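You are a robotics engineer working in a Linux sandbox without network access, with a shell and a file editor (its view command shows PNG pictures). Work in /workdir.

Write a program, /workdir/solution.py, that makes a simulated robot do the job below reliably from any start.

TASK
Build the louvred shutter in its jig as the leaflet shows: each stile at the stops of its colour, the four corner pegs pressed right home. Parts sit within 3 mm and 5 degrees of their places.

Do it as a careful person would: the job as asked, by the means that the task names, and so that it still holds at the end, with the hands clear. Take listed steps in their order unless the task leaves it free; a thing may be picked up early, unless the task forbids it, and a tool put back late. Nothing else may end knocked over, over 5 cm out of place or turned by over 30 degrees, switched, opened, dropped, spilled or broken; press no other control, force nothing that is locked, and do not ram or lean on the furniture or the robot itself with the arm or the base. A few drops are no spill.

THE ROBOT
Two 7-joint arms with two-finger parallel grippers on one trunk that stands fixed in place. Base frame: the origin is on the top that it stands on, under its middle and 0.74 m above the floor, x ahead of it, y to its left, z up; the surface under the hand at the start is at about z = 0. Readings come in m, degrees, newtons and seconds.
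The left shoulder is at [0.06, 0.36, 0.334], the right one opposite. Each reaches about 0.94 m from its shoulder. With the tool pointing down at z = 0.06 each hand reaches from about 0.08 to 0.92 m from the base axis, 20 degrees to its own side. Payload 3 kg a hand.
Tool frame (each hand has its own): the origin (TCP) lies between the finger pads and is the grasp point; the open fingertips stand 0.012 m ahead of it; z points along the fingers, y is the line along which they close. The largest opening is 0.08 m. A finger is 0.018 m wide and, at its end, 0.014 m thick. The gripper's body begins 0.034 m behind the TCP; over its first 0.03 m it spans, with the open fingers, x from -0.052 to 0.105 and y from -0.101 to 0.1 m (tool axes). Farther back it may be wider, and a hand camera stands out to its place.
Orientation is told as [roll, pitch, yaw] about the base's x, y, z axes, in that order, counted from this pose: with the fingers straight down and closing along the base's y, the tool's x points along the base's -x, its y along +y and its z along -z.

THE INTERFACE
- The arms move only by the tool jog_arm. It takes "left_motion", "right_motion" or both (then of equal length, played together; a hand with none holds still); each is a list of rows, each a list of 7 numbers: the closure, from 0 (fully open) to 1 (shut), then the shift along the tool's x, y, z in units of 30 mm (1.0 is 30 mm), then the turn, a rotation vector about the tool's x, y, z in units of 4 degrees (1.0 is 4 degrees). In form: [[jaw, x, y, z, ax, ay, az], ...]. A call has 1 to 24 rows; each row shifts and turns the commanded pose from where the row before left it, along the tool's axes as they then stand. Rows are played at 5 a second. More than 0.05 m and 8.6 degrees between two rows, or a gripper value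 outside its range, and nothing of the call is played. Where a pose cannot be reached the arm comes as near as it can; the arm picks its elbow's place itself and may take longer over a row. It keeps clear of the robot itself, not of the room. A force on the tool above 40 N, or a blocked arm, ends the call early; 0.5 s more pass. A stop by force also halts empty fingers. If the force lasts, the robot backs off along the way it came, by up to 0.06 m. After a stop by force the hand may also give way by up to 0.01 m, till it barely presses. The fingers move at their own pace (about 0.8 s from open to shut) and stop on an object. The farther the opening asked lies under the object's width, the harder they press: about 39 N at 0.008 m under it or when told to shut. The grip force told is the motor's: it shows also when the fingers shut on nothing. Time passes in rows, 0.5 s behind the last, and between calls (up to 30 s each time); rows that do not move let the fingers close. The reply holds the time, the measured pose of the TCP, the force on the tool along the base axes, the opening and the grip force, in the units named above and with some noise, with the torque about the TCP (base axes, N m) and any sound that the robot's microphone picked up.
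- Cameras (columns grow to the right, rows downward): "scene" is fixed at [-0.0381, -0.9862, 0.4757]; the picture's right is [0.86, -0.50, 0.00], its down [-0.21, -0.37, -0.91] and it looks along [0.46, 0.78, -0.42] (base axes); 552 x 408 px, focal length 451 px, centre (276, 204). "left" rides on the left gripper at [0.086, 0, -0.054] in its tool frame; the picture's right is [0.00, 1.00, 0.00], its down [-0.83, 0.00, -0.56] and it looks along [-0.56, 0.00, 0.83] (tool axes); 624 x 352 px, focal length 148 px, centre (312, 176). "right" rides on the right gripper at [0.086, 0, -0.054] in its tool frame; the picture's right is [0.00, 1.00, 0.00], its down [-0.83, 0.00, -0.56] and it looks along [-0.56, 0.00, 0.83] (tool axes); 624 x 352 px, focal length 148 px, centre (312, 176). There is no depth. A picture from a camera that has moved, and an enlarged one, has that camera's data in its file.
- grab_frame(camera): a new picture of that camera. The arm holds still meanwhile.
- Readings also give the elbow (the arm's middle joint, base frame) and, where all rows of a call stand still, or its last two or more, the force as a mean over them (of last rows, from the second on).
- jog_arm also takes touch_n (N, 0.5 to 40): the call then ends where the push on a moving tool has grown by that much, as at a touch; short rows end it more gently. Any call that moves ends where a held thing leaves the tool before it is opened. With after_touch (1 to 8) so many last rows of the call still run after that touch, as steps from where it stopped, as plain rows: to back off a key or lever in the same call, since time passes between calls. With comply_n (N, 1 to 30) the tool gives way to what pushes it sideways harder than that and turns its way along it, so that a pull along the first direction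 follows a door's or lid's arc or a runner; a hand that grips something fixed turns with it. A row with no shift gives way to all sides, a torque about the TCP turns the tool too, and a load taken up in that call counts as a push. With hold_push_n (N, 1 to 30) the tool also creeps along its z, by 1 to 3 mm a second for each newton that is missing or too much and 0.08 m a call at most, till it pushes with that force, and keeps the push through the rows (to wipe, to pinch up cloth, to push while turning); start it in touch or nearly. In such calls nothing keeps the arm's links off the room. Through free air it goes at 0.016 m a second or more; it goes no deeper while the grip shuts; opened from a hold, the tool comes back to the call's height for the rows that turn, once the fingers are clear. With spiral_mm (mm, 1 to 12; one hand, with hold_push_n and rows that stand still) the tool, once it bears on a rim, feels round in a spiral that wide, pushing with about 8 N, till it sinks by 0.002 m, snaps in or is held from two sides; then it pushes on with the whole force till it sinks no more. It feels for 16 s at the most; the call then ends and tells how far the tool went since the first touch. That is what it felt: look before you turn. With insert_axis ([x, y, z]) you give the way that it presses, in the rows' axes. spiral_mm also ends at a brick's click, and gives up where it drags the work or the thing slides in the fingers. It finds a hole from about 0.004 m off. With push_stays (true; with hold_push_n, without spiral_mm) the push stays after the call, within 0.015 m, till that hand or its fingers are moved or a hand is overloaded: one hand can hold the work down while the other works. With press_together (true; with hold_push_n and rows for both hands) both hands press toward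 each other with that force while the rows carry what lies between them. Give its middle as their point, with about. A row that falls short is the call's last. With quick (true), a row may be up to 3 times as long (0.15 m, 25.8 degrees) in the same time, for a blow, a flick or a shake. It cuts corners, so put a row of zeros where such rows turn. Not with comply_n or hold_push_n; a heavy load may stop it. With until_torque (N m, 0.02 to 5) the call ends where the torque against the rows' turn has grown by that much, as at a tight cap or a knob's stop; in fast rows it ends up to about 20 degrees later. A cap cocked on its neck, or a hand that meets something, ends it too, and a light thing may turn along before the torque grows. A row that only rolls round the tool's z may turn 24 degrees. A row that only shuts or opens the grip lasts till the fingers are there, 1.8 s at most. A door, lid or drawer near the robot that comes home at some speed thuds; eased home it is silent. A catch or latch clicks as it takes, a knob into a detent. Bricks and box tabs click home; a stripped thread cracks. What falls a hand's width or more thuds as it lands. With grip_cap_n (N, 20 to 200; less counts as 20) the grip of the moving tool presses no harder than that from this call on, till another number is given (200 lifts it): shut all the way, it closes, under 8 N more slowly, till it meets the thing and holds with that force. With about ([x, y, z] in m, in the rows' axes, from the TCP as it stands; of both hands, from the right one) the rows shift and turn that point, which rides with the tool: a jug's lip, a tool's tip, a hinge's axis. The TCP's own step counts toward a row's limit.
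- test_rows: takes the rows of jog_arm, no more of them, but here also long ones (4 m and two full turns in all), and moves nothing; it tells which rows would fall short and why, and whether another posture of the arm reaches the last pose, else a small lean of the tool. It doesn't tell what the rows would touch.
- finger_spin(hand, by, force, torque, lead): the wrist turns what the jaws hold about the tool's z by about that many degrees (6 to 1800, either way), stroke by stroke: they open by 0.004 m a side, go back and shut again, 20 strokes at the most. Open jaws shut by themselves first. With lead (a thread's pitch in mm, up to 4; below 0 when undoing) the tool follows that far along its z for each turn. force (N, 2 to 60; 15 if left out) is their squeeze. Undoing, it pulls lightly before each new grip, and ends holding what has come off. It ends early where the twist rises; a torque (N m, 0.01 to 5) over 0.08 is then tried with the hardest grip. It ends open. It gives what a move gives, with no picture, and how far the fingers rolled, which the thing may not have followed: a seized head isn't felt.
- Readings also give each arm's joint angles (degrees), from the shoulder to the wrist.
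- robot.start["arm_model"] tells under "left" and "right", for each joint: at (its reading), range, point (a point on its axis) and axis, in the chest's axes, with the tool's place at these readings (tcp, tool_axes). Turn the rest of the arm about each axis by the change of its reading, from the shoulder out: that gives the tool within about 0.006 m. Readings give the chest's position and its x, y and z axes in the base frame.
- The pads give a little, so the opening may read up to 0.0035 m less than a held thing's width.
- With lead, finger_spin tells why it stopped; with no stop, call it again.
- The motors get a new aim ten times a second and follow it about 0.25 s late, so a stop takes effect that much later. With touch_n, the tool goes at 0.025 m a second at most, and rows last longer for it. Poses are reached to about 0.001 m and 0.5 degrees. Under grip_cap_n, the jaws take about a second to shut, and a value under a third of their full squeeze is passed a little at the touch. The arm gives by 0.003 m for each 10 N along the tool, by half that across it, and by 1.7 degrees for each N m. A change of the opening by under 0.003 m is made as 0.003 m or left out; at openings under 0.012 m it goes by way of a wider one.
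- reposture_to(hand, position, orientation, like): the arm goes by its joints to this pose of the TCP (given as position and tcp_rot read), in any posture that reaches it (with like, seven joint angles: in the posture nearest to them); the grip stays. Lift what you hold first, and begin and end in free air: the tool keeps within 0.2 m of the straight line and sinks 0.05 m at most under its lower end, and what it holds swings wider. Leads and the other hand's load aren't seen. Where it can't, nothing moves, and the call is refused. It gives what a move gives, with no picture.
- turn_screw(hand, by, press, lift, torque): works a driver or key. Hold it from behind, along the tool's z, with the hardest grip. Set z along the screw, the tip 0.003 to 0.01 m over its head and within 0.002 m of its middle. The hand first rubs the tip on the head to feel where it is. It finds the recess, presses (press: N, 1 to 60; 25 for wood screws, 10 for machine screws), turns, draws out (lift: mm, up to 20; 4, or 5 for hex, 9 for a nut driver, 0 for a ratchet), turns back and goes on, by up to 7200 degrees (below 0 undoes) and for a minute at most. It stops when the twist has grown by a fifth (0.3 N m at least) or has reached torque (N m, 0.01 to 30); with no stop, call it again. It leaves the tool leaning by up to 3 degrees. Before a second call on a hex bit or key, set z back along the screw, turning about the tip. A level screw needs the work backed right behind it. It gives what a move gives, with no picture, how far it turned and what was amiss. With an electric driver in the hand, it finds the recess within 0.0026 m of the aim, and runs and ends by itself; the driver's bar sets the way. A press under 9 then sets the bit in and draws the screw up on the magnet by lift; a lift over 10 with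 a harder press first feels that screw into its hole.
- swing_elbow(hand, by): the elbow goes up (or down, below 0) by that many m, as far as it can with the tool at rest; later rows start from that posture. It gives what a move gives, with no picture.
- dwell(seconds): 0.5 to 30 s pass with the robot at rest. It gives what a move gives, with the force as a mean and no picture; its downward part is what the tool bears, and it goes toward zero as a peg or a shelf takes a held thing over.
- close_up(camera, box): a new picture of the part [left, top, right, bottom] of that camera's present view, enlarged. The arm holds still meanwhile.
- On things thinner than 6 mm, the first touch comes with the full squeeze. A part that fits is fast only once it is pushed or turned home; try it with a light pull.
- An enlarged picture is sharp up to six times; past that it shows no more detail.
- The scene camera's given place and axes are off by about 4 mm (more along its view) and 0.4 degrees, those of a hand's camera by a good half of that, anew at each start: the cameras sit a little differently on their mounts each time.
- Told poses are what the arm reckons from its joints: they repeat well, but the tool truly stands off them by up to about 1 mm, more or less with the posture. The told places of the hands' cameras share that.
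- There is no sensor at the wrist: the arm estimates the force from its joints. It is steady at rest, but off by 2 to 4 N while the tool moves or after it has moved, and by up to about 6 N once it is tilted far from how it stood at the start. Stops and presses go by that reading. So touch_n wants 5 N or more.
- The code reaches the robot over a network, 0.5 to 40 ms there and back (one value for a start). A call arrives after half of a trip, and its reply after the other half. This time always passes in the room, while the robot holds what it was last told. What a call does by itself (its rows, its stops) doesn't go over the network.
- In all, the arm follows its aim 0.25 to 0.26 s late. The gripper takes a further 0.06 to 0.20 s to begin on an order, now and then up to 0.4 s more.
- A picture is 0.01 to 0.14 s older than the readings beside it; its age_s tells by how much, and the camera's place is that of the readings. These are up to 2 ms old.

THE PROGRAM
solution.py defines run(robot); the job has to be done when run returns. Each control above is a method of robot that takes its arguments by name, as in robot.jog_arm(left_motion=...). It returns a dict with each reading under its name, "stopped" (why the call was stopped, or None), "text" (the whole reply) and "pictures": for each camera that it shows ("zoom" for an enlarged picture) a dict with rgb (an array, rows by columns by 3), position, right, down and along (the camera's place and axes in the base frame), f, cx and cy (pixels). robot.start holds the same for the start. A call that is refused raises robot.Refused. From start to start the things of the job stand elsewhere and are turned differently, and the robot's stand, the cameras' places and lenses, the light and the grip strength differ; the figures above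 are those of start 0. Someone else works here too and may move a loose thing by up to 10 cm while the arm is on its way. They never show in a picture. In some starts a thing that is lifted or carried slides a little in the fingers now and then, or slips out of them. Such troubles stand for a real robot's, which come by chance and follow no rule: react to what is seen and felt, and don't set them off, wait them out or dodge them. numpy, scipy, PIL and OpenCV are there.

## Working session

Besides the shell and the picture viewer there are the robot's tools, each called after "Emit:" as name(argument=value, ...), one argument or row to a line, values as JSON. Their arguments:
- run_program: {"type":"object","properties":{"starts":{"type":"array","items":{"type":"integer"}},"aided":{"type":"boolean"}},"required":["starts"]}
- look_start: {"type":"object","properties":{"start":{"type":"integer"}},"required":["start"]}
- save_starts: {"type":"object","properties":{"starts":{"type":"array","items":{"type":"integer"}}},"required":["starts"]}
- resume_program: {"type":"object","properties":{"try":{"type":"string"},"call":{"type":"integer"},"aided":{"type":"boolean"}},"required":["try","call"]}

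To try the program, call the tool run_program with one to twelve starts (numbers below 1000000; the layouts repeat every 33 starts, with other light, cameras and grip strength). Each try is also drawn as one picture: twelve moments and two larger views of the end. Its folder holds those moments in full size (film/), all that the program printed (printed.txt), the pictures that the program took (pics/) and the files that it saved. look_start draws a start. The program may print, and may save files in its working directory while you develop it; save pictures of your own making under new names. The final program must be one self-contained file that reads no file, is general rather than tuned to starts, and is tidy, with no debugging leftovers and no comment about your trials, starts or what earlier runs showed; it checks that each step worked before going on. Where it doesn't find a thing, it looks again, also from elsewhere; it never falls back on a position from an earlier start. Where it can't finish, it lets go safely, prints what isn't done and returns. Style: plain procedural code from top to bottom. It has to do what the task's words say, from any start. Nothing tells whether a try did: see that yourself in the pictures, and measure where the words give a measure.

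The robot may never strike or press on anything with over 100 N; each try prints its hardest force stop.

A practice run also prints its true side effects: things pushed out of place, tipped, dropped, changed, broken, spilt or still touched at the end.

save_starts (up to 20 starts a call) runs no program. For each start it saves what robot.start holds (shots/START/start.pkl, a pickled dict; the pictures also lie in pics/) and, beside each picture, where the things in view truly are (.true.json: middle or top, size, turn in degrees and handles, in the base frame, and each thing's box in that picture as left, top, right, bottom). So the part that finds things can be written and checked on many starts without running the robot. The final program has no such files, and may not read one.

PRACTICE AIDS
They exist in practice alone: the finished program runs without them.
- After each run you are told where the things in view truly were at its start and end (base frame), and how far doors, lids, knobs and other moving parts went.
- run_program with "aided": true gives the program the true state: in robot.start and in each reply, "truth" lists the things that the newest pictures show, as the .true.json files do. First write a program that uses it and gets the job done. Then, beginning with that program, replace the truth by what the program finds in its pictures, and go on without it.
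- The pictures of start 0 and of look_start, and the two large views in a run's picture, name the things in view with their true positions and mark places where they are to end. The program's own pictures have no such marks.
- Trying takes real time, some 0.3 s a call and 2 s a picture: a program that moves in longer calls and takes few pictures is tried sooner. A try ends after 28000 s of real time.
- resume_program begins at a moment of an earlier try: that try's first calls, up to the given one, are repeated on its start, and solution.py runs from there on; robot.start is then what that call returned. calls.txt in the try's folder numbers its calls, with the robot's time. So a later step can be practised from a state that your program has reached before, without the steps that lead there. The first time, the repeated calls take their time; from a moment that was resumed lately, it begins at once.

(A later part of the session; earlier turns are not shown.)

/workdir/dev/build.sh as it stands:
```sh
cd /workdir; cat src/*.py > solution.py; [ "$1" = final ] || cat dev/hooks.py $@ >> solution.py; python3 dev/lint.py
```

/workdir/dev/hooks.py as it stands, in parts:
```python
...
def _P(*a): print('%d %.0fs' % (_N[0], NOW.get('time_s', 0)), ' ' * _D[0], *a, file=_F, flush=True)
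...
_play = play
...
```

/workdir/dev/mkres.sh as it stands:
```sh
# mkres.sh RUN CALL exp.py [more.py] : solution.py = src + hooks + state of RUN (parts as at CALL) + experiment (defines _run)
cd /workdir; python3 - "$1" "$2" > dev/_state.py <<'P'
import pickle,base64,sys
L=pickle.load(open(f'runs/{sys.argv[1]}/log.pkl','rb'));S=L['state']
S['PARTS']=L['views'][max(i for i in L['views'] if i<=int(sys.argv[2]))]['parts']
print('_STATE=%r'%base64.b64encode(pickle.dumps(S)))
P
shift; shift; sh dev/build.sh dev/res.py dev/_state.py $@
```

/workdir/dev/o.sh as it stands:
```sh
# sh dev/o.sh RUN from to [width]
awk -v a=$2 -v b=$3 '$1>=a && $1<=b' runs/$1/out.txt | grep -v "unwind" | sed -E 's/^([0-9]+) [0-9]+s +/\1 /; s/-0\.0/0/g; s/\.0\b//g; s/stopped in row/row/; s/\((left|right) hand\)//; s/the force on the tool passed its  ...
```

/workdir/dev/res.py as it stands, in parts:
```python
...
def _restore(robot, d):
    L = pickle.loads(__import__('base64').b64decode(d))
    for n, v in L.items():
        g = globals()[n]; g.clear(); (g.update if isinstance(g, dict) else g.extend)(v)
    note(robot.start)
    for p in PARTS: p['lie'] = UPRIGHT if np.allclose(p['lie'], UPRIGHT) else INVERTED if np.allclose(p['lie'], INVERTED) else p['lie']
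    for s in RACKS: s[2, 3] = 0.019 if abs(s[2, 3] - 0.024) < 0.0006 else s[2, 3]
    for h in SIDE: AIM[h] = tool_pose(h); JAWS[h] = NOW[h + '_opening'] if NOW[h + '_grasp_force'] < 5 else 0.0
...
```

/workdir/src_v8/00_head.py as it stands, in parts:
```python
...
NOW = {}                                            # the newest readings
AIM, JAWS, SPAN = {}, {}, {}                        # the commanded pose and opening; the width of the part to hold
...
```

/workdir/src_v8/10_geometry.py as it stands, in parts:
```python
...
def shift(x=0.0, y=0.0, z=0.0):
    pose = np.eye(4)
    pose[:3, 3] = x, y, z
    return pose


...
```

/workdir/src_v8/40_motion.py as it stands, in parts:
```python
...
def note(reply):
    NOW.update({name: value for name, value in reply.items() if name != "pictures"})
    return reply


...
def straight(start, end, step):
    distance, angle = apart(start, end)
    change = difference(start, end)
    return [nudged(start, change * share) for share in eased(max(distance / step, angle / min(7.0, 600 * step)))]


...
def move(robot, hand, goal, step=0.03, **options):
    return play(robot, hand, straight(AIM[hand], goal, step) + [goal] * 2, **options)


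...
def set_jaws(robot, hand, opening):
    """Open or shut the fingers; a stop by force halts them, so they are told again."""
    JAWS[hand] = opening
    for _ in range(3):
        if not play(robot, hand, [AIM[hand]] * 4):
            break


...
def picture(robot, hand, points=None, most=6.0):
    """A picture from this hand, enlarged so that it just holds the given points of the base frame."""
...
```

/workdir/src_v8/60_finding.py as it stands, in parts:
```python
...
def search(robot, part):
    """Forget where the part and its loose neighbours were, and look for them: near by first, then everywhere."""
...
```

```bash
cd /workdir && sed -n 143,172p src/20_models.py; grep -n '"peg"' src_v6/20_models.py | cut -c1-150; cat dev/res.py; python3 - <<'E'
import glob,re
# all peg releases: last lowering and the opening row, for every run
for d in sorted(glob.glob('runs/0[23]*')):
    try: T=open(d+'/out.txt').read().split('\n')
    except: continue
    out=[]
    for i,l in enumerate(T):
        if '>press_peg' in l and '<place True' in T[i-1]:
            j=i
            while '<press_peg' not in T[j] and j<len(T)-1: j+=1
            ok='True' in T[j]
            lim=any('limit' in x for x in T[i-6:i])
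            if not ok or lim: out.append((T[i].split()[0],ok,lim))
    n=sum(1 for i,l in enumerate(T) if '>press_peg' in l and '<place True' in T[i-1])
    if out: print(d,n,out)
    globals().setdefault('tot',{}); tot[d[5:8]]=tot.get(d[5:8],0)+n
print(tot)
E
```

```text
          "louvre": shape(slat_edges(0.076), slat_model()["solids"]), "slat face": slat_face_model(),
          "peg": peg_model(), "jig": jig_model(), "leaflet": leaflet_model()}

# Grips from above: the height of the TCP over the part's foot, and the places along the part
GRIPS = {"blue stile": (0.031, np.r_[0, 0.0145 + 0.032 * np.arange(-3, 3)]),
         "red stile": (0.031, np.r_[0, 0.0145 + 0.032 * np.arange(-3, 3)]),
         "rail": (0.04, 0.015 * np.arange(-4, 5)),
         "cover strip": (0.014, 0.02 * np.arange(-4, 5)),
         "slat": (0.032, (-0.015, 0.0, 0.015)),
         "peg": (0.051, (0.0,))}

# The same for a part that lies on its side, counted from its middle; they leave room for the other hand
SIDE_GRIPS = {"blue stile": (0.013, (-0.04, 0.04, -0.06, 0.06)),
              "red stile": (0.013, (-0.04, 0.04, -0.06, 0.06)),
              "rail": (0.015, (-0.04, 0.04, -0.06, 0.06)),
              "cover strip": (0.013, (-0.06, 0.06)),
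              "slat": (0.01, (-0.045, 0.045, -0.06, 0.06, -0.076, 0.076)),
              "peg": (0.009, (0.011, 0.018))}

# Heights over the place where a part is let go: at which it starts in, to which it is fed, and that is deep enough
FEEDS = {"blue stile": (0.051, -0.001, 0.0015),
         "red stile": (0.051, -0.001, 0.0015),
         "rail": (0.041, -0.001, 0.0015),
         "cover strip": (0.016, -0.001, 0.0015),
         "slat": (0.014, 0.0, 0.002),
         "peg": (0.035, 0.0, 0.004)}

# The parts whose grooves or holes take a slat or a peg
HOSTS = {"slat": ("blue stile", "red stile"), "peg": ("cover strip",)}

104:    probes = [("peg", 1.0, z, -0.002, 0.002, -0.002, 0.002) for z in (0.028, 0.038, 0.048, 0.059)]
107:                colour="peg", rolls=(0,), alike=[turn("z", a) for a in range(0, 360, 2)], level=0.004,
143:          "peg": peg_model(), "jig": jig_model(), "leaflet": leaflet_model()}
151:         "peg": (0.061, (0.0,))}
159:              "peg": (0.009, (0.011, 0.018))}
167:         "peg": (0.046, 0.003, 0.009)}
170:HOSTS = {"slat": ("blue stile", "red stile"), "peg": ("cover strip",)}
179:         + [("peg", shift(x, y, PLATE + 0.003)) for y in (0.15, -0.15) for x in (0.097, -0.097)])

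# ---- resume support
def _restore(robot, d):
    L = pickle.loads(__import__('base64').b64decode(d))
    for n, v in L.items():
        g = globals()[n]; g.clear(); (g.update if isinstance(g, dict) else g.extend)(v)
    note(robot.start)
    for p in PARTS: p['lie'] = UPRIGHT if np.allclose(p['lie'], UPRIGHT) else INVERTED if np.allclose(p['lie'], INVERTED) else p['lie']
    for s in RACKS: s[2, 3] = 0.019 if abs(s[2, 3] - 0.024) < 0.0006 else s[2, 3]
    for h in SIDE: AIM[h] = tool_pose(h); JAWS[h] = NOW[h + '_opening'] if NOW[h + '_grasp_force'] < 5 else 0.0
def _truth(robot, word):
    r = robot.grab_frame(camera='scene')
    _P('TRUTH', [(t['name'], t.get('centre'), t.get('tilt')) if isinstance(t, dict) and 'name' in t else t for t in r.get('truth', []) if word in str(t)])
def _go_on(robot, first, last=17):
    for n in range(first, last):
        if not install(robot, n): break
    for h in SIDE: park(robot, h)
runs/028_start27 4 [('2765', False, False)]
runs/028_start30 4 [('1296', False, False)]
runs/032_start48 5 [('957', False, False), ('1352', False, False)]
runs/035_start61 2 [('523', False, False)]
runs/035_start71 2 [('528', False, True)]
{'020': 28, '021': 12, '022': 28, '023': 1, '024': 3, '025': 1, '026': 0, '027': 0, '028': 16, '029': 44, '030': 0, '031': 0, '032': 48, '033': 0, '034': 48, '035': 44}
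```

```bash
cd /workdir && cat > dev/e1.py <<'E'
def _tr(robot, tag):
    r = robot.grab_frame(camera='right')
    _P(tag, [t for t in r.get('truth', []) if 'peg' in str(t) or 'cover' in str(t)])
def _run(robot):
    _restore(robot, _STATE)
    _tr(robot, 'before')
    picture(robot, 'right', [(0.238, 0.16, 0.04), (0.238, 0.2, 0.1)])
    set_jaws(robot, 'right', 0.015)
    _tr(robot, 'opened')
    picture(robot, 'right', [(0.238, 0.16, 0.04), (0.238, 0.2, 0.1)])
    move(robot, 'right', AIM['right'] @ shift(z=-0.04), 0.008)
    _tr(robot, 'away')
    picture(robot, 'right', [(0.238, 0.16, 0.04), (0.238, 0.2, 0.1)])
E
sh dev/mkres.sh 035_start71 525 dev/e1.py; sh dev/o.sh 032_start48 945 965 170 | head -50
```

```text
undefined [] unused []
946 play r 6 [426 188.7 93.1 -1.4 0.5 91.3] err (0.7 -0.9 0 0.1 0 -0.3) F [1.2, 1.5, 1.6] o 7.2   
949 play r 12 [428 188.7 69.9 -1.4 0.5 91.3] err (0.6 0.4 17.6 0.1 0 -0.3) F [2.8, -0.4, 2.8] o 7 {'touch_n': 8} row 6 : TOUCH 
950 play r 6 [427.9 190.7 86 -1.4 0.5 91.3] err (-0.1 -1.2 -0.1 0.1 0 0.2) F [1.5, -0.2, 0] o 7   
952 play r 6 [426 188.7 86 -1.4 0.5 91.3] err (-0.5 -0.9 -0.1 0.1 0 0.2) F [1.6, -1.4, 1.8] o 7   
955 play r 10 [428 188.7 69.9 -1.4 0.5 91.3] err (-0.3 -0.6 1.8 -0.1 -0.1 0.2) F [0.9, 0.9, 2.8] o 7 {'touch_n': 8}  
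956 play r 4 [428 188.7 69.9 -1.4 0.5 91.3] err (0.1 -1.5 -0.2 -0.1 -0.1 0.2) F [0.7, 0, 2.5] o 14   
957 play r 10 [427 189.1 109.9 -1.4 0.5 91.3] err (-0.4 -0.9 0.1 -0.1 -0.1 0.2) F [0.5, 1.2, 1] o 14   
957 <place True
957 >press_peg  right [97 150 15 0 0 0]
958 play r 9 [429.5 181.7 126.3 0 0 55.7] err (0 -1.1 0.3 -0.3 -0.2 0.2) F [-0.2, 0.5, 0.6] o 0   
959 play r 6 [429.5 181.7 111.3 0 0 55.7] err (-0.3 -1.3 0.1 -0.3 -0.2 0.2) F [2.3, 1.5, 1.4] o 0   
960 settled (0.2 0.2 -0.2 0.2 0.1 0.2)
961 play r 19 [429.5 181.7 81.3 0 0 55.7] err (-0.2 -0.3 0.3 0.1 0 0.2) F [1.5, -2, 1.6] o 0 {'touch_n': 8}  
962 play r 10 [429.5 181.7 126.3 0 0 55.7] err (-0.6 -0.1 0 0.2 0.1 0.2) F [-0.1, -0.6, 1.1] o 0   
962 <press_peg False
962 >press_peg  right [97 150 15 0 0 0]
964 play r 6 [429.5 181.7 111.3 0 0 55.7] err (-0.3 0.1 0.6 0.2 0.1 0.2) F [0.6, 0.3, 2.7] o 0   
965 settled (-0.4 0 -0.3 0.2 0.1 0.2)
```

Emit:
resume_program(
  try="035_start71",
  call=525,
  aided=true,
)

```text
start 71: the program ran to its end; ended at 879 s after 8 calls; force stops 0; side effects: none; picture: runs/036_start71/film.png
truly, at the start (base frame, m): front shutter stile middle [0.37, 0.345, 0.018], turned 0.0 degrees; cover strip middle [0.474, 0.467, 0.005], turned -1.0 degrees; shutter rail middle [0.432, -0.28, 0.023], turned 7.0 degrees; back shutter stile middle [0.346, 0.252, 0.018], turned 3.0 degrees; cover strip middle [0.207, 0.56, 0.005], turned 170.0 degrees; shutter rail middle [0.551, -0.287, 0.023], turned -3.0 degrees; louvre slat middle [0.29, -0.213, 0.023], turned -90.0 degrees; louvre slat middle [0.29, -0.247, 0.023], turned -90.0 degrees; louvre slat middle [0.29, -0.281, 0.023], turned -90.0 degrees; louvre slat middle [0.29, -0.315, 0.023], turned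 -90.0 degrees; louvre slat middle [0.29, -0.349, 0.023], turned -90.0 degrees; louvre slat middle [0.29, -0.383, 0.023], turned -90.0 degrees; louvre slat middle [0.29, -0.417, 0.023], turned -90.0 degrees; corner peg middle [0.309, -0.485, 0.034], turned -90.0 degrees; corner peg middle [0.351, -0.485, 0.034], turned -90.0 degrees; corner peg middle [0.393, -0.485, 0.034], turned -90.0 degrees
truly, at the end (base frame, m): front shutter stile middle [0.238, 0.03, 0.03], turned -90.0 degrees; cover strip middle [0.432, 0.03, 0.052], turned -90.0 degrees; shutter rail middle [0.335, 0.18, 0.035], turned 90.0 degrees; back shutter stile middle [0.432, 0.03, 0.03], turned -90.0 degrees; cover strip middle [0.238, 0.03, 0.052], turned 90.0 degrees; shutter rail middle [0.335, -0.12, 0.035], turned -90.0 degrees; louvre slat middle [0.335, 0.132, 0.032], turned -90.0 degrees; louvre slat middle [0.335, 0.1, 0.032], turned -90.0 degrees; louvre slat middle [0.335, 0.068, 0.032], turned -90.0 degrees; louvre slat middle [0.334, 0.036, 0.032], turned -90.0 degrees; louvre slat middle [0.335, 0.004, 0.032], turned -90.0 degrees; louvre slat middle [0.335, -0.028, 0.032], turned -90.0 degrees; louvre slat middle [0.336, -0.06, 0.032], turned -90.0 degrees; corner peg middle [0.238, 0.179, 0.051], turned -12.0 degrees; corner peg middle [0.432, 0.18, 0.045], turned -113.0 degrees; shutter leaflet middle [0.654, 0.076, 0.133], turned -91.0 degrees
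```

```bash
cd /workdir && cut -c1-700 runs/036_start71/out.txt
```

```text
1 875s  before [{'name': 'cover strip', 'centre': [0.432, 0.03, 0.052], 'size': [0.34, 0.036, 0.01], 'yaw': -90.0, 'tilt': 0, 'foot_top_z': [0.047, 0.057]}, {'name': 'cover strip', 'centre': [0.238, 0.03, 0.052], 'size': [0.34, 0.036, 0.01], 'yaw': 90.0, 'tilt': 0, 'foot_top_z': [0.047, 0.057]}, {'name': 'corner peg', 'centre': [0.239, 0.18, 0.056], 'size': [0.008, 0.008, 0.06], 'yaw': 0.0, 'tilt': 1, 'foot_top_z': [0.026, 0.086]}, {'name': 'corner peg', 'centre': [0.432, 0.18, 0.045], 'size': [0.008, 0.008, 0.06], 'yaw': -113.0, 'tilt': 2, 'foot_top_z': [0.015, 0.075]}]
3 877s  play r 4 [237.9 179.3 76.9 0.3 12.4 90.6] err (0.0 0.0 -0.1 0.0 0.0 0.0) F [0.4, 0.6, 1.2] o 15.0   
4 877s  opened [{'name': 'cover strip', 'centre': [0.432, 0.03, 0.052], 'size': [0.34, 0.036, 0.01], 'yaw': -90.0, 'tilt': 0, 'foot_top_z': [0.047, 0.057]}, {'name': 'cover strip', 'centre': [0.238, 0.03, 0.052], 'size': [0.34, 0.036, 0.01], 'yaw': 90.0, 'tilt': 0, 'foot_top_z': [0.047, 0.057]}, {'name': 'corner peg', 'centre': [0.238, 0.179, 0.051], 'size': [0.008, 0.008, 0.06], 'yaw': -12.0, 'tilt': 2, 'foot_top_z': [0.021, 0.081]}, {'name': 'corner peg', 'centre': [0.432, 0.18, 0.045], 'size': [0.008, 0.008, 0.06], 'yaw': -113.0, 'tilt': 2, 'foot_top_z': [0.015, 0.075]}]
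6 879s  play r 9 [238.0 187.9 116.0 0.3 12.4 90.6] err (-0.1 0.4 0.0 0.1 0.0 0.0) F [-0.1, 0.4, 1.5] o 15.0   
7 879s  away [{'name': 'cover strip', 'centre': [0.432, 0.03, 0.052], 'size': [0.34, 0.036, 0.01], 'yaw': -90.0, 'tilt': 0, 'foot_top_z': [0.047, 0.057]}, {'name': 'cover strip', 'centre': [0.238, 0.03, 0.052], 'size': [0.34, 0.036, 0.01], 'yaw': 90.0, 'tilt': 0, 'foot_top_z': [0.047, 0.057]}, {'name': 'corner peg', 'centre': [0.238, 0.179, 0.051], 'size': [0.008, 0.008, 0.06], 'yaw': -12.0, 'tilt': 2, 'foot_top_z': [0.021, 0.081]}, {'name': 'corner peg', 'centre': [0.432, 0.18, 0.045], 'size': [0.008, 0.008, 0.06], 'yaw': -113.0, 'tilt': 2, 'foot_top_z': [0.015, 0.075]}]
8 879s  JIG left [334.6 29.4 0.1 -0.1 0.1 -0.0] [2.9 0.2 -0.3 -0.3 -0.0 0.1]
8 879s  JIG right [333.6 29.8 0.2 -0.2 0.1 0.1] [2.1 -0.8 -2.9 0.1 0.1 -0.2]
8 879s  END cpu 0
```

```bash
cd /workdir && cat > dev/e1.py <<'E'
def _peg(robot):
    ts = [t for t in NOW.get('truth', []) if t['name'] == 'corner peg' and t['centre'][0] < 0.33 and t['centre'][1] > 0]
    cs = [t for t in NOW.get('truth', []) if t['name'] == 'cover strip' and t['centre'][0] < 0.4]
    return (ts[0]['centre'], ts[0]['tilt'], ts[0]['yaw'], cs[0]['centre']) if ts and cs else None
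def _run(robot):
    _restore(robot, _STATE); h = 'right'
    note(robot.grab_frame(camera=h))
    base = AIM[h]; rng = np.random.default_rng(_SEED)
    for i in range(_COUNT):
        before = _peg(robot)
        JAWS[h] = 0.015; r = _play(robot, h, [AIM[h]] * 4)
        p = _peg(robot); _P('CYCLE', i, before, '->', p, r or '')
        if p is None or p[1] > 5 or p[0][2] > 0.054 or p[3][2] > 0.053: break
        low = shift(z=-0.003) @ base
        _play(robot, h, [low] * 3)
        JAWS[h] = 0; _play(robot, h, [low] * 4)
        up = shift(*rng.normal(0, 0.0005, 2), rng.uniform(*_LIFT)) @ low
        _play(robot, h, straight(low, up, 0.003) + [up] * 3)
    picture(robot, 'right', [(0.238, 0.16, 0.04), (0.238, 0.2, 0.1)])
_SEED, _COUNT, _LIFT = 1, 150, (0.005, 0.010)
E
sh dev/mkres.sh 035_start71 525 dev/e1.py
```

```text
undefined [] unused []
```

Emit:
resume_program(
  try="035_start71",
  call=525,
  aided=true,
)

```text
start 71: the program ran to its end; ended at 876 s after 3 calls; force stops 1, the hardest at 40 N; side effects: lv cover1 is still touched; picture: runs/037_start71/film.png
truly, at the start (base frame, m): front shutter stile middle [0.37, 0.345, 0.018], turned 0.0 degrees; cover strip middle [0.474, 0.467, 0.005], turned -1.0 degrees; shutter rail middle [0.432, -0.28, 0.023], turned 7.0 degrees; back shutter stile middle [0.346, 0.252, 0.018], turned 3.0 degrees; cover strip middle [0.207, 0.56, 0.005], turned 170.0 degrees; shutter rail middle [0.551, -0.287, 0.023], turned -3.0 degrees; louvre slat middle [0.29, -0.213, 0.023], turned -90.0 degrees; louvre slat middle [0.29, -0.247, 0.023], turned -90.0 degrees; louvre slat middle [0.29, -0.281, 0.023], turned -90.0 degrees; louvre slat middle [0.29, -0.315, 0.023], turned -90.0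 degrees; louvre slat middle [0.29, -0.349, 0.023], turned -90.0 degrees; louvre slat middle [0.29, -0.383, 0.023], turned -90.0 degrees; louvre slat middle [0.29, -0.417, 0.023], turned -90.0 degrees; corner peg middle [0.309, -0.485, 0.034], turned -90.0 degrees; corner peg middle [0.351, -0.485, 0.034], turned -90.0 degrees; corner peg middle [0.393, -0.485, 0.034], turned -90.0 degrees
truly, at the end (base frame, m): front shutter stile middle [0.238, 0.03, 0.03], turned -90.0 degrees; cover strip middle [0.432, 0.03, 0.052], turned -90.0 degrees; shutter rail middle [0.336, 0.18, 0.035], turned 90.0 degrees; back shutter stile middle [0.432, 0.03, 0.03], turned -90.0 degrees; cover strip middle [0.237, 0.029, 0.058], turned 90.0 degrees; shutter rail middle [0.335, -0.12, 0.035], turned -90.0 degrees; louvre slat middle [0.335, 0.132, 0.032], turned -90.0 degrees; louvre slat middle [0.335, 0.1, 0.032], turned -90.0 degrees; louvre slat middle [0.335, 0.068, 0.032], turned -90.0 degrees; louvre slat middle [0.334, 0.036, 0.032], turned -90.0 degrees; louvre slat middle [0.335, 0.004, 0.032], turned -90.0 degrees; louvre slat middle [0.335, -0.028, 0.032], turned -90.0 degrees; louvre slat middle [0.336, -0.06, 0.032], turned -90.0 degrees; corner peg middle [0.24, 0.186, 0.061], turned 4.0 degrees; corner peg middle [0.432, 0.18, 0.045], turned -113.0 degrees; shutter leaflet middle [0.654, 0.076, 0.133], turned -91.0 degrees
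```

```bash
cd /workdir && head -8 runs/037_start71/out.txt | cut -c1-250; tail -12 runs/037_start71/out.txt | cut -c1-300
```

```text
2 876s  CYCLE 0 ([0.239, 0.18, 0.056], 1, 0.0, [0.238, 0.03, 0.052]) -> ([0.24, 0.186, 0.061], 17, 4.0, [0.237, 0.029, 0.057]) stopped in row 1 (right hand): the force on the tool passed its limit at 40 N (the readings are from after the stop); the c
3 876s  JIG left [334.6 29.4 0.1 -0.1 0.1 -0.0] [2.9 0.2 -0.3 -0.3 -0.0 0.1]
3 876s  JIG right [333.6 29.8 0.2 -0.2 0.1 0.1] [2.1 -0.8 -2.9 0.1 0.1 -0.2]
3 876s  END cpu 0
2 876s  CYCLE 0 ([0.239, 0.18, 0.056], 1, 0.0, [0.238, 0.03, 0.052]) -> ([0.24, 0.186, 0.061], 17, 4.0, [0.237, 0.029, 0.057]) stopped in row 1 (right hand): the force on the tool passed its limit at 40 N (the readings are from after the stop); the commanded pose is now the measured one
3 876s  JIG left [334.6 29.4 0.1 -0.1 0.1 -0.0] [2.9 0.2 -0.3 -0.3 -0.0 0.1]
3 876s  JIG right [333.6 29.8 0.2 -0.2 0.1 0.1] [2.1 -0.8 -2.9 0.1 0.1 -0.2]
3 876s  END cpu 0
```

```bash
cd /workdir && python3 - <<'E'
s=open('dev/e1.py').read()
s=s.replace("    note(robot.grab_frame(camera=h))\n","    robot.grab_frame(camera=h); picture(robot, 'right', [(0.238, 0.16, 0.04), (0.238, 0.2, 0.1)])\n")
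s=s.replace("        p = _peg(robot); _P","        if i == 0: note(robot.grab_frame(camera=h))\n        p = _peg(robot); _P")
open('dev/e1.py','w').write(s)
E
sh dev/mkres.sh 035_start71 525 dev/e1.py
```

```text
undefined [] unused []
```

Emit:
resume_program(
  try="035_start71",
  call=525,
  aided=true,
)

```text
start 71: the program ran to its end; ended at 876 s after 5 calls; force stops 1, the hardest at 40 N; side effects: lv cover1 is still touched; picture: runs/038_start71/film.png
truly, at the start (base frame, m): front shutter stile middle [0.37, 0.345, 0.018], turned 0.0 degrees; cover strip middle [0.474, 0.467, 0.005], turned -1.0 degrees; shutter rail middle [0.432, -0.28, 0.023], turned 7.0 degrees; back shutter stile middle [0.346, 0.252, 0.018], turned 3.0 degrees; cover strip middle [0.207, 0.56, 0.005], turned 170.0 degrees; shutter rail middle [0.551, -0.287, 0.023], turned -3.0 degrees; louvre slat middle [0.29, -0.213, 0.023], turned -90.0 degrees; louvre slat middle [0.29, -0.247, 0.023], turned -90.0 degrees; louvre slat middle [0.29, -0.281, 0.023], turned -90.0 degrees; louvre slat middle [0.29, -0.315, 0.023], turned -90.0 degrees; louvre slat middle [0.29, -0.349, 0.023], turned -90.0 degrees; louvre slat middle [0.29, -0.383, 0.023], turned -90.0 degrees; louvre slat middle [0.29, -0.417, 0.023], turned -90.0 degrees; corner peg middle [0.309, -0.485, 0.034], turned -90.0 degrees; corner peg middle [0.351, -0.485, 0.034], turned -90.0 degrees; corner peg middle [0.393, -0.485, 0.034], turned -90.0 degrees
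truly, at the end (base frame, m): front shutter stile middle [0.238, 0.03, 0.03], turned -90.0 degrees; cover strip middle [0.432, 0.03, 0.052], turned -90.0 degrees; shutter rail middle [0.336, 0.18, 0.035], turned 90.0 degrees; back shutter stile middle [0.432, 0.03, 0.03], turned -90.0 degrees; cover strip middle [0.237, 0.029, 0.058], turned 90.0 degrees; shutter rail middle [0.335, -0.12, 0.035], turned -90.0 degrees; louvre slat middle [0.335, 0.132, 0.032], turned -90.0 degrees; louvre slat middle [0.335, 0.1, 0.032], turned -90.0 degrees; louvre slat middle [0.335, 0.068, 0.032], turned -90.0 degrees; louvre slat middle [0.334, 0.036, 0.032], turned -90.0 degrees; louvre slat middle [0.335, 0.004, 0.032], turned -90.0 degrees; louvre slat middle [0.335, -0.028, 0.032], turned -90.0 degrees; louvre slat middle [0.336, -0.06, 0.032], turned -90.0 degrees; corner peg middle [0.24, 0.186, 0.061], turned 5.0 degrees; corner peg middle [0.432, 0.18, 0.045], turned -113.0 degrees; shutter leaflet middle [0.654, 0.076, 0.133], turned -91.0 degrees
```

```bash
cd /workdir && head -8 runs/038_start71/out.txt | cut -c1-150; tail -12 runs/038_start71/out.txt | cut -c1-200
```

```text
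4 876s  CYCLE 0 ([0.239, 0.18, 0.056], 1, 0.0, [0.238, 0.03, 0.052]) -> ([0.24, 0.186, 0.061], 17, 4.0, [0.237, 0.029, 0.058]) stopped in row 1 (right
5 876s  JIG left [334.6 29.4 0.1 -0.1 0.1 -0.0] [2.9 0.2 -0.3 -0.3 -0.0 0.1]
5 876s  JIG right [333.6 29.8 0.2 -0.2 0.1 0.1] [2.1 -0.8 -2.9 0.1 0.1 -0.2]
5 876s  END cpu 0
4 876s  CYCLE 0 ([0.239, 0.18, 0.056], 1, 0.0, [0.238, 0.03, 0.052]) -> ([0.24, 0.186, 0.061], 17, 4.0, [0.237, 0.029, 0.058]) stopped in row 1 (right hand): the force on the tool passed its limit at 
5 876s  JIG left [334.6 29.4 0.1 -0.1 0.1 -0.0] [2.9 0.2 -0.3 -0.3 -0.0 0.1]
5 876s  JIG right [333.6 29.8 0.2 -0.2 0.1 0.1] [2.1 -0.8 -2.9 0.1 0.1 -0.2]
5 876s  END cpu 0
```

```bash
cd /workdir && cat > dev/e1.py <<'E'
def _peg(robot):
    ts = [t for t in NOW.get('truth', []) if t['name'] == 'corner peg' and t['centre'][0] < 0.33 and t['centre'][1] > 0]
    cs = [t for t in NOW.get('truth', []) if t['name'] == 'cover strip' and t['centre'][0] < 0.4]
    return (ts[0]['centre'], ts[0]['tilt'], ts[0]['yaw'], cs[0]['centre']) if ts and cs else None
def _run(robot):
    _restore(robot, _STATE); h = 'right'
    note(robot.grab_frame(camera=h))
    base = AIM[h]; rng = np.random.default_rng(_SEED); low = shift(z=-0.005) @ base
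    for i in range(_COUNT):
        d = np.r_[rng.normal(0, 0.0005, 2), rng.uniform(*_LIFT)]
        up = shift(*d) @ low
        _play(robot, h, straight(AIM[h], up, 0.003) + [up] * 3)
        before = _peg(robot)
        JAWS[h] = 0.015; r = _play(robot, h, [AIM[h]] * 4)
        p = _peg(robot); _P('CYCLE', i, d * 1000, before, '->', p, r or '')
        if p is None or p[1] > 5 or p[0][2] > 0.054 or p[3][2] > 0.053: break
        low = shift(z=-0.003) @ base
        _play(robot, h, [low] * 3)
        JAWS[h] = 0; _play(robot, h, [low] * 4)
    picture(robot, 'right', [(0.238, 0.16, 0.04), (0.238, 0.2, 0.1)])
_SEED, _COUNT, _LIFT = 1, 150, (0.005, 0.010)
E
sh dev/mkres.sh 035_start71 525 dev/e1.py
```

```text
undefined [] unused []
```

Emit:
resume_program(
  try="035_start71",
  call=525,
  aided=true,
)

```text
start 71: the program ran to its end; ended at 1841 s after 602 calls; force stops 1, the hardest at 40 N; side effects: lv peg1 is still touched; picture: runs/039_start71/film.png
truly, at the start (base frame, m): front shutter stile middle [0.37, 0.345, 0.018], turned 0.0 degrees; cover strip middle [0.474, 0.467, 0.005], turned -1.0 degrees; shutter rail middle [0.432, -0.28, 0.023], turned 7.0 degrees; back shutter stile middle [0.346, 0.252, 0.018], turned 3.0 degrees; cover strip middle [0.207, 0.56, 0.005], turned 170.0 degrees; shutter rail middle [0.551, -0.287, 0.023], turned -3.0 degrees; louvre slat middle [0.29, -0.213, 0.023], turned -90.0 degrees; louvre slat middle [0.29, -0.247, 0.023], turned -90.0 degrees; louvre slat middle [0.29, -0.281, 0.023], turned -90.0 degrees; louvre slat middle [0.29, -0.315, 0.023], turned -90.0 degrees; louvre slat middle [0.29, -0.349, 0.023], turned -90.0 degrees; louvre slat middle [0.29, -0.383, 0.023],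 turned -90.0 degrees; louvre slat middle [0.29, -0.417, 0.023], turned -90.0 degrees; corner peg middle [0.309, -0.485, 0.034], turned -90.0 degrees; corner peg middle [0.351, -0.485, 0.034], turned -90.0 degrees; corner peg middle [0.393, -0.485, 0.034], turned -90.0 degrees
truly, at the end (base frame, m): front shutter stile middle [0.238, 0.03, 0.03], turned -90.0 degrees; cover strip middle [0.432, 0.03, 0.052], turned -90.0 degrees; shutter rail middle [0.335, 0.18, 0.035], turned 90.0 degrees; back shutter stile middle [0.432, 0.03, 0.03], turned -90.0 degrees; cover strip middle [0.238, 0.03, 0.052], turned 90.0 degrees; shutter rail middle [0.335, -0.12, 0.035], turned -90.0 degrees; louvre slat middle [0.335, 0.131, 0.032], turned -90.0 degrees; louvre slat middle [0.335, 0.099, 0.032], turned -90.0 degrees; louvre slat middle [0.334, 0.067, 0.032], turned -90.0 degrees; louvre slat middle [0.334, 0.035, 0.032], turned -90.0 degrees; louvre slat middle [0.335, 0.003, 0.032], turned -90.0 degrees; louvre slat middle [0.335, -0.029, 0.032], turned -90.0 degrees; louvre slat middle [0.336, -0.061, 0.032], turned -90.0 degrees; corner peg middle [0.238, 0.18, 0.053], turned -160.0 degrees; corner peg middle [0.432, 0.18, 0.045], turned -114.0 degrees; shutter leaflet middle [0.654, 0.076, 0.133], turned -91.0 degrees
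```

```bash
cd /workdir && tail -25 runs/039_start71/out.txt | cut -c1-200
```

```text
515 1704s  CYCLE 128 [-0.   0.5  7.4] ([0.238, 0.18, 0.06], 1, -127.0, [0.238, 0.03, 0.052]) -> ([0.238, 0.18, 0.053], 1, -127.0, [0.238, 0.03, 0.052]) 
519 1711s  CYCLE 129 [-0.1 -0.   9.9] ([0.238, 0.179, 0.063], 1, -127.0, [0.238, 0.03, 0.052]) -> ([0.238, 0.18, 0.053], 1, -127.0, [0.238, 0.03, 0.052]) 
523 1718s  CYCLE 130 [ 0.3 -0.4  9.1] ([0.239, 0.179, 0.062], 1, -127.0, [0.238, 0.03, 0.052]) -> ([0.239, 0.18, 0.053], 2, -86.0, [0.238, 0.03, 0.052]) 
527 1724s  CYCLE 131 [ 0.4 -0.1  6.4] ([0.239, 0.18, 0.059], 1, -86.0, [0.238, 0.03, 0.052]) -> ([0.239, 0.18, 0.053], 3, -83.0, [0.238, 0.03, 0.052]) 
531 1730s  CYCLE 132 [-0.1 -0.8  8.2] ([0.239, 0.179, 0.061], 1, -83.0, [0.238, 0.03, 0.052]) -> ([0.239, 0.18, 0.053], 2, -122.0, [0.238, 0.03, 0.052]) 
535 1737s  CYCLE 133 [ 0.1 -0.4  6.1] ([0.238, 0.18, 0.059], 1, -122.0, [0.238, 0.03, 0.052]) -> ([0.238, 0.18, 0.053], 1, -122.0, [0.238, 0.03, 0.052]) 
539 1743s  CYCLE 134 [-0.7 -0.3  7. ] ([0.238, 0.18, 0.06], 1, -121.0, [0.238, 0.03, 0.052]) -> ([0.238, 0.18, 0.053], 1, -121.0, [0.238, 0.03, 0.052]) 
543 1750s  CYCLE 135 [ 1.  -0.8  5.9] ([0.239, 0.18, 0.058], 1, -121.0, [0.238, 0.03, 0.052]) -> ([0.238, 0.179, 0.053], 1, -70.0, [0.238, 0.03, 0.052]) 
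547 1756s  CYCLE 136 [0.5 0.2 5.5] ([0.238, 0.18, 0.058], 1, -70.0, [0.238, 0.03, 0.052]) -> ([0.238, 0.18, 0.053], 1, -69.0, [0.238, 0.03, 0.052]) 
551 1762s  CYCLE 137 [-0.5 -1.1  8.6] ([0.238, 0.179, 0.061], 1, -69.0, [0.238, 0.03, 0.052]) -> ([0.238, 0.179, 0.053], 1, -66.0, [0.238, 0.03, 0.052]) 
555 1768s  CYCLE 138 [-0.6 -0.2  8.4] ([0.238, 0.179, 0.061], 1, -66.0, [0.238, 0.03, 0.052]) -> ([0.234, 0.188, 0.052], 5, -104.0, [0.239, 0.03, 0.052]) 
559 1774s  CYCLE 139 [0.5 0.4 8.5] ([0.233, 0.188, 0.052], 9, -104.0, [0.238, 0.03, 0.055]) -> ([0.237, 0.18, 0.053], 1, -100.0, [0.238, 0.03, 0.052]) stopped in row 1 (right hand): the force on the t
563 1781s  CYCLE 140 [0.5 0.1 6.3] ([0.239, 0.18, 0.058], 0, -99.0, [0.238, 0.03, 0.052]) -> ([0.239, 0.18, 0.053], 1, -99.0, [0.238, 0.03, 0.052]) 
567 1787s  CYCLE 141 [ 0.  -0.1  5.8] ([0.238, 0.18, 0.058], 0, -99.0, [0.238, 0.03, 0.052]) -> ([0.238, 0.18, 0.053], 0, -99.0, [0.238, 0.03, 0.052]) 
571 1793s  CYCLE 142 [ 0.2 -0.2  7.4] ([0.238, 0.18, 0.06], 0, -99.0, [0.238, 0.03, 0.052]) -> ([0.238, 0.18, 0.053], 0, -99.0, [0.238, 0.03, 0.052]) 
575 1800s  CYCLE 143 [-0.3  0.1  7.8] ([0.238, 0.18, 0.061], 0, -99.0, [0.238, 0.03, 0.052]) -> ([0.238, 0.18, 0.053], 1, -98.0, [0.238, 0.03, 0.052]) 
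579 1806s  CYCLE 144 [ 0.7 -0.3  5.5] ([0.239, 0.179, 0.058], 1, -99.0, [0.238, 0.03, 0.052]) -> ([0.238, 0.18, 0.053], 1, -101.0, [0.238, 0.03, 0.052]) 
583 1812s  CYCLE 145 [ 0.1 -0.1  7.8] ([0.239, 0.179, 0.061], 1, -100.0, [0.238, 0.03, 0.052]) -> ([0.239, 0.18, 0.053], 1, -99.0, [0.238, 0.03, 0.052]) 
587 1819s  CYCLE 146 [0.3 0.  8.6] ([0.238, 0.18, 0.062], 1, -99.0, [0.238, 0.03, 0.052]) -> ([0.239, 0.18, 0.053], 1, -99.0, [0.238, 0.03, 0.052]) 
591 1826s  CYCLE 147 [-0.6 -0.3  9.6] ([0.238, 0.179, 0.063], 1, -99.0, [0.238, 0.03, 0.052]) -> ([0.238, 0.18, 0.053], 1, -96.0, [0.238, 0.03, 0.052]) 
595 1832s  CYCLE 148 [0.5 0.7 5.8] ([0.239, 0.18, 0.059], 0, -96.0, [0.238, 0.03, 0.052]) -> ([0.237, 0.18, 0.053], 1, -159.0, [0.238, 0.03, 0.052]) 
599 1838s  CYCLE 149 [ 0.2 -0.2  8.8] ([0.238, 0.179, 0.062], 1, -159.0, [0.238, 0.03, 0.052]) -> ([0.238, 0.18, 0.053], 0, -160.0, [0.238, 0.03, 0.052]) 
602 1841s  JIG left [334.6 29.4 0.1 -0.1 0.1 -0.0] [2.9 0.2 -0.3 -0.3 -0.0 0.1]
602 1841s  JIG right [333.6 29.8 0.2 -0.2 0.1 0.1] [2.1 -0.8 -2.9 0.1 0.1 -0.2]
602 1841s  END cpu 2
```

```bash
cd /workdir && cat > dev/cy.py <<'E'
import re,sys,numpy as np
R=[]
for l in open(f'runs/{sys.argv[1]}/out.txt'):
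    if 'CYCLE' not in l: continue
    m=re.search(r'CYCLE (\d+) (\[.*?\]) (\(.*?\)) -> (\(.*?\))',l);b=eval(m.group(3));a=eval(m.group(4))
    R.append((int(m.group(1)),m.group(2),b,a))
print(len(R),'cycles')
print('drop mm  ',''.join(str(min(9,max(0,round((b[0][2]-a[0][2])*1000)))) for _,_,b,a in R))
print('rest z-50',''.join(str(min(9,max(0,round(a[0][2]*1000-50)))) for _,_,b,a in R))
print('spin/10  ',''.join(str(min(9,int(abs((b[2]-a[2]+180)%360-180)/10))).replace('0','.') for _,_,b,a in R))
for i,d,b,a in R:
    if np.hypot(a[0][0]-.238,a[0][1]-.18)>.0025 or a[1]>3: print(i,d,b,a)
E
python3 dev/cy.py 039_start71
```

```text
150 cycles
drop mm   387866997989899989977697798596777696697787689956666778798897598567776788966698566856575676958985896695895575658958695899686799677996867558905578589969
rest z-50 333333323333333333333333333333333333333333333333333333333333333333333333333333333333333333333333333333333333333333333333333333333333333333233333333333
spin/10   1......34...........................1.......1.......1.......1..................6.9...9.....2......................................4.3..5..3.........6.
138 [-0.6 -0.2  8.4] ([0.238, 0.179, 0.061], 1, -66.0, [0.238, 0.03, 0.052]) ([0.234, 0.188, 0.052], 5, -104.0, [0.239, 0.03, 0.052])
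```

```bash
cd /workdir && python3 - <<'E'
s=open('dev/e1.py').read()
s=s.replace("rng.uniform(*_LIFT)]","_LIFT[i % len(_LIFT)] + (0.002 if i == 0 else 0)]")
s=s.replace("if p is None or p[1] > 5 or p[0][2] > 0.054 or p[3][2] > 0.053: break","if p is None or p[1] > 12 or p[0][2] < 0.047: break")
s=s.replace("low = shift(z=-0.003) @ base","low = shift(z=-0.002) @ base")
s=s.replace("_SEED, _COUNT, _LIFT = 1, 150, (0.005, 0.010)","_SEED, _COUNT, _LIFT = 2, 360, (0.0, 0.003, -0.001, 0.008)")
open('dev/e1.py','w').write(s)
s=open('dev/cy.py').read()
s+='''
if len(sys.argv)>2:
    k=int(sys.argv[2])
    for c in range(k):
        S=[abs((b[2]-a[2]+180)%360-180) for i,_,b,a in R if i%k==c]
        print(c,len(S),'spins>3:',sum(s>3 for s in S),'>10:',sum(s>10 for s in S),'rest',np.mean([a[0][2] for i,_,b,a in R if i%k==c]).round(4))
'''
open('dev/cy.py','w').write(s)
E
sh dev/mkres.sh 035_start71 525 dev/e1.py
```

```text
undefined [] unused []
```

Emit:
resume_program(
  try="035_start71",
  call=525,
  aided=true,
)

```text
start 71: the program ran to its end; ended at 1197 s after 216 calls; force stops 0; side effects: lv cover1 is still touched; picture: runs/040_start71/film.png
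truly, at the start (base frame, m): front shutter stile middle [0.37, 0.345, 0.018], turned 0.0 degrees; cover strip middle [0.474, 0.467, 0.005], turned -1.0 degrees; shutter rail middle [0.432, -0.28, 0.023], turned 7.0 degrees; back shutter stile middle [0.346, 0.252, 0.018], turned 3.0 degrees; cover strip middle [0.207, 0.56, 0.005], turned 170.0 degrees; shutter rail middle [0.551, -0.287, 0.023], turned -3.0 degrees; louvre slat middle [0.29, -0.213, 0.023], turned -90.0 degrees; louvre slat middle [0.29, -0.247, 0.023], turned -90.0 degrees; louvre slat middle [0.29, -0.281, 0.023], turned -90.0 degrees; louvre slat middle [0.29, -0.315, 0.023], turned -90.0 degrees; louvre slat middle [0.29, -0.349, 0.023], turned -90.0 degrees; louvre slat middle [0.29, -0.383, 0.023], turned -90.0 degrees; louvre slat middle [0.29, -0.417, 0.023], turned -90.0 degrees; corner peg middle [0.309, -0.485, 0.034], turned -90.0 degrees; corner peg middle [0.351, -0.485, 0.034], turned -90.0 degrees; corner peg middle [0.393, -0.485, 0.034], turned -90.0 degrees
truly, at the end (base frame, m): front shutter stile middle [0.238, 0.03, 0.03], turned -90.0 degrees; cover strip middle [0.432, 0.03, 0.052], turned -90.0 degrees; shutter rail middle [0.336, 0.181, 0.035], turned 90.0 degrees; back shutter stile middle [0.432, 0.03, 0.03], turned -90.0 degrees; cover strip middle [0.238, 0.029, 0.056], turned 90.0 degrees; shutter rail middle [0.335, -0.12, 0.035], turned -90.0 degrees; louvre slat middle [0.335, 0.131, 0.032], turned -90.0 degrees; louvre slat middle [0.335, 0.099, 0.032], turned -90.0 degrees; louvre slat middle [0.335, 0.067, 0.032], turned -90.0 degrees; louvre slat middle [0.334, 0.035, 0.032], turned -90.0 degrees; louvre slat middle [0.335, 0.003, 0.032], turned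 -90.0 degrees; louvre slat middle [0.335, -0.029, 0.032], turned -90.0 degrees; louvre slat middle [0.336, -0.061, 0.032], turned -90.0 degrees; corner peg middle [0.242, 0.187, 0.059], turned 13.0 degrees; corner peg middle [0.432, 0.18, 0.045], turned -113.0 degrees; shutter leaflet middle [0.654, 0.076, 0.133], turned -91.0 degrees
```

```bash
cd /workdir && python3 dev/cy.py 040_start71 4
```

```text
54 cycles
drop mm   030702070307030802070207020703070307030703070307020700
rest z-50 332333233323333333233323332333233323332333233323332339
spin/10   .1...3...................4.......3...................2
53 [ 0.2 -0.2  3. ] ([0.239, 0.18, 0.055], 0, 36.0, [0.238, 0.03, 0.052]) ([0.242, 0.187, 0.059], 19, 13.0, [0.238, 0.029, 0.056])
0 14 spins>3: 0 >10: 0 rest 0.053
1 14 spins>3: 6 >10: 5 rest 0.0534
2 13 spins>3: 0 >10: 0 rest 0.0521
3 13 spins>3: 0 >10: 0 rest 0.053
```

```bash
cd /workdir && python3 - <<'E'
import glob,re
for d in sorted(glob.glob('runs/032*')+glob.glob('runs/029*')):
    T=open(d+'/out.txt').read().split('\n');out=[]
    for i,l in enumerate(T):
        if '>press_peg' in l and '<place True' in T[i-1]:
            for x in T[i-2:i-8:-1]:
                if 'touch_n' in x:
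                    m=re.search(r'err \((\S+) (\S+) (\S+) .*F \[(.*?)\]',x); out.append('%s/%s%s'%(m.group(3),m.group(4).split(', ')[2],'T' if 'TOUCH' in x else '')); break
    print(d[5:],' '.join(out))
E
```

```text
029_start33 1.6/3.7 1.8/2.5 1.6/4.9 0.6/3.8
029_start34 1.6/4.1 2.1/6.1 1.7/2.2T 1.7/2.4T
029_start35 1.6/3.4 2.1/5.4 1.1/4.8 0.8/0.4T
029_start36 1.4/6.0 1.8/4.7 1.3/5.5 1.5/1.4T
029_start37 
029_start38 2.1/5.0 1.4/5.2 1.6/4.6 1.1/4.8
029_start39 1.4/5.2 2.2/7.0 1.6/5.3 2.0/8.6
029_start40 2.0/7.0 1.8/5.1 1.6/4.4 0.9/1.8
029_start41 2.2/1.7T 1.8/5.2 1.5/5.6 1.5/5.3
029_start42 1.2/3.4 1.7/3.9 1.6/1.4T 2.0/0.3T
029_start43 1.5/4.6 2.0/5.8 1.6/5.8 2.7/3.8T
029_start44 1.8/6.5 1.8/4.9 1.5/5.8 1.8/6.2
032_start35 1.7/4.5 2.0/4.3 1.6/5.6 1.0/5.0
032_start40 1.2/6.9 2.0/4.0 0.9/5.2 1.2/7.2
032_start43 1.9/3.8 1.4/6.1 1.4/4.7 2.1/7.2
032_start45 2.6/0.9T 2.5/5.7 2.0/0.9T 1.8/0.4T
032_start46 1.7/7.8 2.2/2.5T 1.3/5.6 1.1/4.2
032_start47 2.0/5.8 1.3/4.0 1.7/6.6 1.0/1.8T
032_start48 1.8/2.8 2.9/5.3 1.4/2.5T 2.1/-0.8T 2.2/3.6
032_start49 1.6/4.1 1.5/3.2 1.9/3.1
032_start50 1.9/6.8 1.9/4.1T 1.8/8.3 1.6/4.1T
032_start51 2.6/3.2T 2.1/7.6 2.3/3.2T 1.5/7.8
032_start52 1.5/1.2 1.5/1.0 1.0/2.3 1.5/2.9
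032_start53 1.9/3.2 1.5/4.8 2.9/0.9T 2.0/4.8
```

```bash
cd /workdir && grep -H "fell short" runs/03[45]*/out.txt | cut -c6-210 | head -40; python3 - <<'E'
import glob,re,numpy as np
for d in sorted(glob.glob('runs/03[45]*')):
    for l in open(d+'/out.txt'):
        m=re.search(r'settled \((\S+) (\S+) (\S+)',l)
        if m and np.linalg.norm([float(x) for x in m.groups()])>2: print(d[5:],l.strip())
E
grep -n "def travel" -A45 src/50_planning.py
```

```text
034_start40/out.txt:631 1057s    play r 9 [389.2 -42.4 225.2 27.2 -41.6 71.1] err (-10.2 23.0 -23.0 0.3 -0.2 -0.4) F [-0.4, 1.0, 1.1] o 13.8  the arm fell short 
034_start40/out.txt:633 1062s     play r 18 [400.0 -360.0 200.0 0.0 15.0 0.0] err (22.4 218.5 0.7 31.4 -29.2 49.6) F [0.5, 0.3, -0.1] o 13.8  the arm fell short q[ -30   17   46  129 -153  -32  118]
034_start40/out.txt:634 1063s     play r 13 [400.0 -360.0 200.0 0.0 15.0 0.0] err (23.3 211.6 -0.5 30.1 -28.9 48.4) F [-0.6, 0.2, -0.1] o 13.8  the arm fell short 
034_start40/out.txt:634 1063s     TRAVELFAIL the arm fell short [400.0 -360.0 200.0 0.0 15.0 0.0]
034_start40/out.txt:634 1063s     TRAVELFAIL the arm fell short [400.0 -360.0 200.0 0.0 15.0 0.0]
034_start54/out.txt:548 895s    play r 7 [307.3 -484.4 76.7 0.0 12.0 -0.0] err (0.1 -0.9 5.9 -0.5 0.2 0.0) F [-0.6, -0.3, -0.4] o 19.9 {'touch_n': 12} the arm fell short 
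035_start62/out.txt:134 183s     play l 15 [400.0 360.0 200.0 0.0 15.0 0.0] err (-3.9 -0.5 3.5 0.6 -0.3 0.2) F [0.2, -0.3, 0.1] o 80.0  the arm fell short q[ 58 -31 -59 154 -29  62  24]
034_start43 383 590s    settled (5.8 -1.2 2.6 0.2 -0.2 -0.6)
035_start61 520 850s    settled (1.7 -0.3 4.8 0.3 0.4 -0.3)
035_start61 732 1288s    settled (3.5 3.5 6.3 0.9 -0.0 -0.4)
035_start61 748 1308s    settled (-0.3 0.8 6.3 -0.1 -0.3 -0.3)
035_start61 922 1575s    settled (3.3 3.2 5.9 0.1 -0.0 -0.4)
035_start61 938 1595s    settled (0.2 0.8 6.6 -0.3 -0.3 0.0)
035_start61 954 1615s    settled (0.5 1.2 6.5 -0.2 -0.1 0.3)
035_start61 970 1635s    settled (0.4 1.3 6.1 0.2 -0.1 0.4)
035_start61 986 1654s    settled (-0.1 0.1 6.8 0.0 0.1 -0.1)
035_start61 1083 1819s    settled (-1.6 0.9 6.9 0.2 -0.1 0.0)
035_start61 1099 1839s    settled (0.4 1.5 6.9 -0.2 -0.2 0.1)
035_start61 1115 1859s    settled (0.4 0.2 6.7 -0.3 0.2 0.2)
035_start61 1131 1878s    settled (0.3 1.0 7.2 0.2 -0.1 -0.2)
035_start61 1147 1898s    settled (-0.6 1.1 6.6 0.2 -0.4 0.2)
035_start61 1246 2062s    settled (2.6 1.2 6.7 0.4 -0.1 -0.3)
035_start61 1262 2082s    settled (0.7 0.7 6.8 0.0 -0.4 -0.3)
035_start61 1278 2102s    settled (0.6 0.9 7.0 0.1 0.1 0.1)
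035_start61 1294 2122s    settled (0.4 0.3 6.7 0.4 -0.1 -0.0)
035_start61 1310 2141s    settled (0.0 1.5 7.0 0.1 0.2 -0.0)
035_start61 1483 2403s    settled (0.9 4.5 15.7 0.5 -0.8 0.0)
91:def travel(robot, hand, goal, load=None, tries=2):
92-    """Take the hand, and the part that it carries, to the goal by a free way. Gives why it failed, or None."""
93-    points, step = hand_points(max(JAWS[hand], NOW[hand + "_opening"])), 0.04
94-    if load:
95-        points, step = np.vstack([points, apply(load["held"], MODELS[load["kind"]]["hull"])]), 0.025
96-    solids = surroundings(load) + hand_solids(tool_pose(OTHER[hand]), NOW[OTHER[hand] + "_opening"])
97-    wanted = min([0.012] + [clearance(apply(pose, points), solids) - 0.001 for pose in (AIM[hand], goal)])
98-    best, room = None, min(0.002, wanted)
99-    windows = ((0, 1), (0, 0.6), (0.4, 1))
100-    for manner in itertools.product(windows, (None, 0, 0.03, 0.08, 0.16), (0, 0.04, -0.05, 0.08, -0.11), windows):
101-        poses = route(hand, AIM[hand], goal, step, *manner)
102-        gap = clearance(np.vstack([apply(pose, points) for pose in poses]), solids)
103-        if gap >= room and all(reachable(hand, pose) for pose in poses[2:-2]):
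104-            best, room = poses, gap
105-            if gap >= wanted:
106-                break
107-    if best is None:
108-        return "no free way"
109-    stopped = play(robot, hand, best + [goal] * 2)
110-    return travel(robot, hand, goal, load, tries - 1) if stopped == FELL_SHORT and tries > 1 else stopped
111-
112-
113-def unwind(robot, hand, load=None):
114-    """Bring the arm back to its easy posture, in free air, once it has wound itself up."""
115-    upper_arm, forearm = np.abs(NOW[hand + "_joint angles"])[[2, 4]]
116-    place = [0.4, 0.36 * SIDE[hand], 0.2]
117-    if upper_arm < 30 and forearm < 120:
118-        return
119-    if travel(robot, hand, pointing(place, 0, 15), load) in (None, FELL_SHORT) and AIM[hand][2, 3] > 0.17:
120-        with contextlib.suppress(robot.Refused):
121-            note(robot.reposture_to(hand=hand, position=place, orientation=[0, 15, 0], like=[0, -15, 0, 155, 0, 56, 0]))
122-        AIM[hand] = tool_pose(hand)
123-
124-
125-def park(robot, hand):
126-    goal = pointing((0.42, 0.52 * SIDE[hand], 0.32), 0, 15)
127-    if apart(AIM[hand], goal)[0] > 0.02:
128-        unwind(robot, hand)
129-        travel(robot, hand, goal)
130-
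131-
132-def make_room(robot, hand):
133-    if not holds(OTHER[hand]):
134-        park(robot, OTHER[hand])
135-
136-
```

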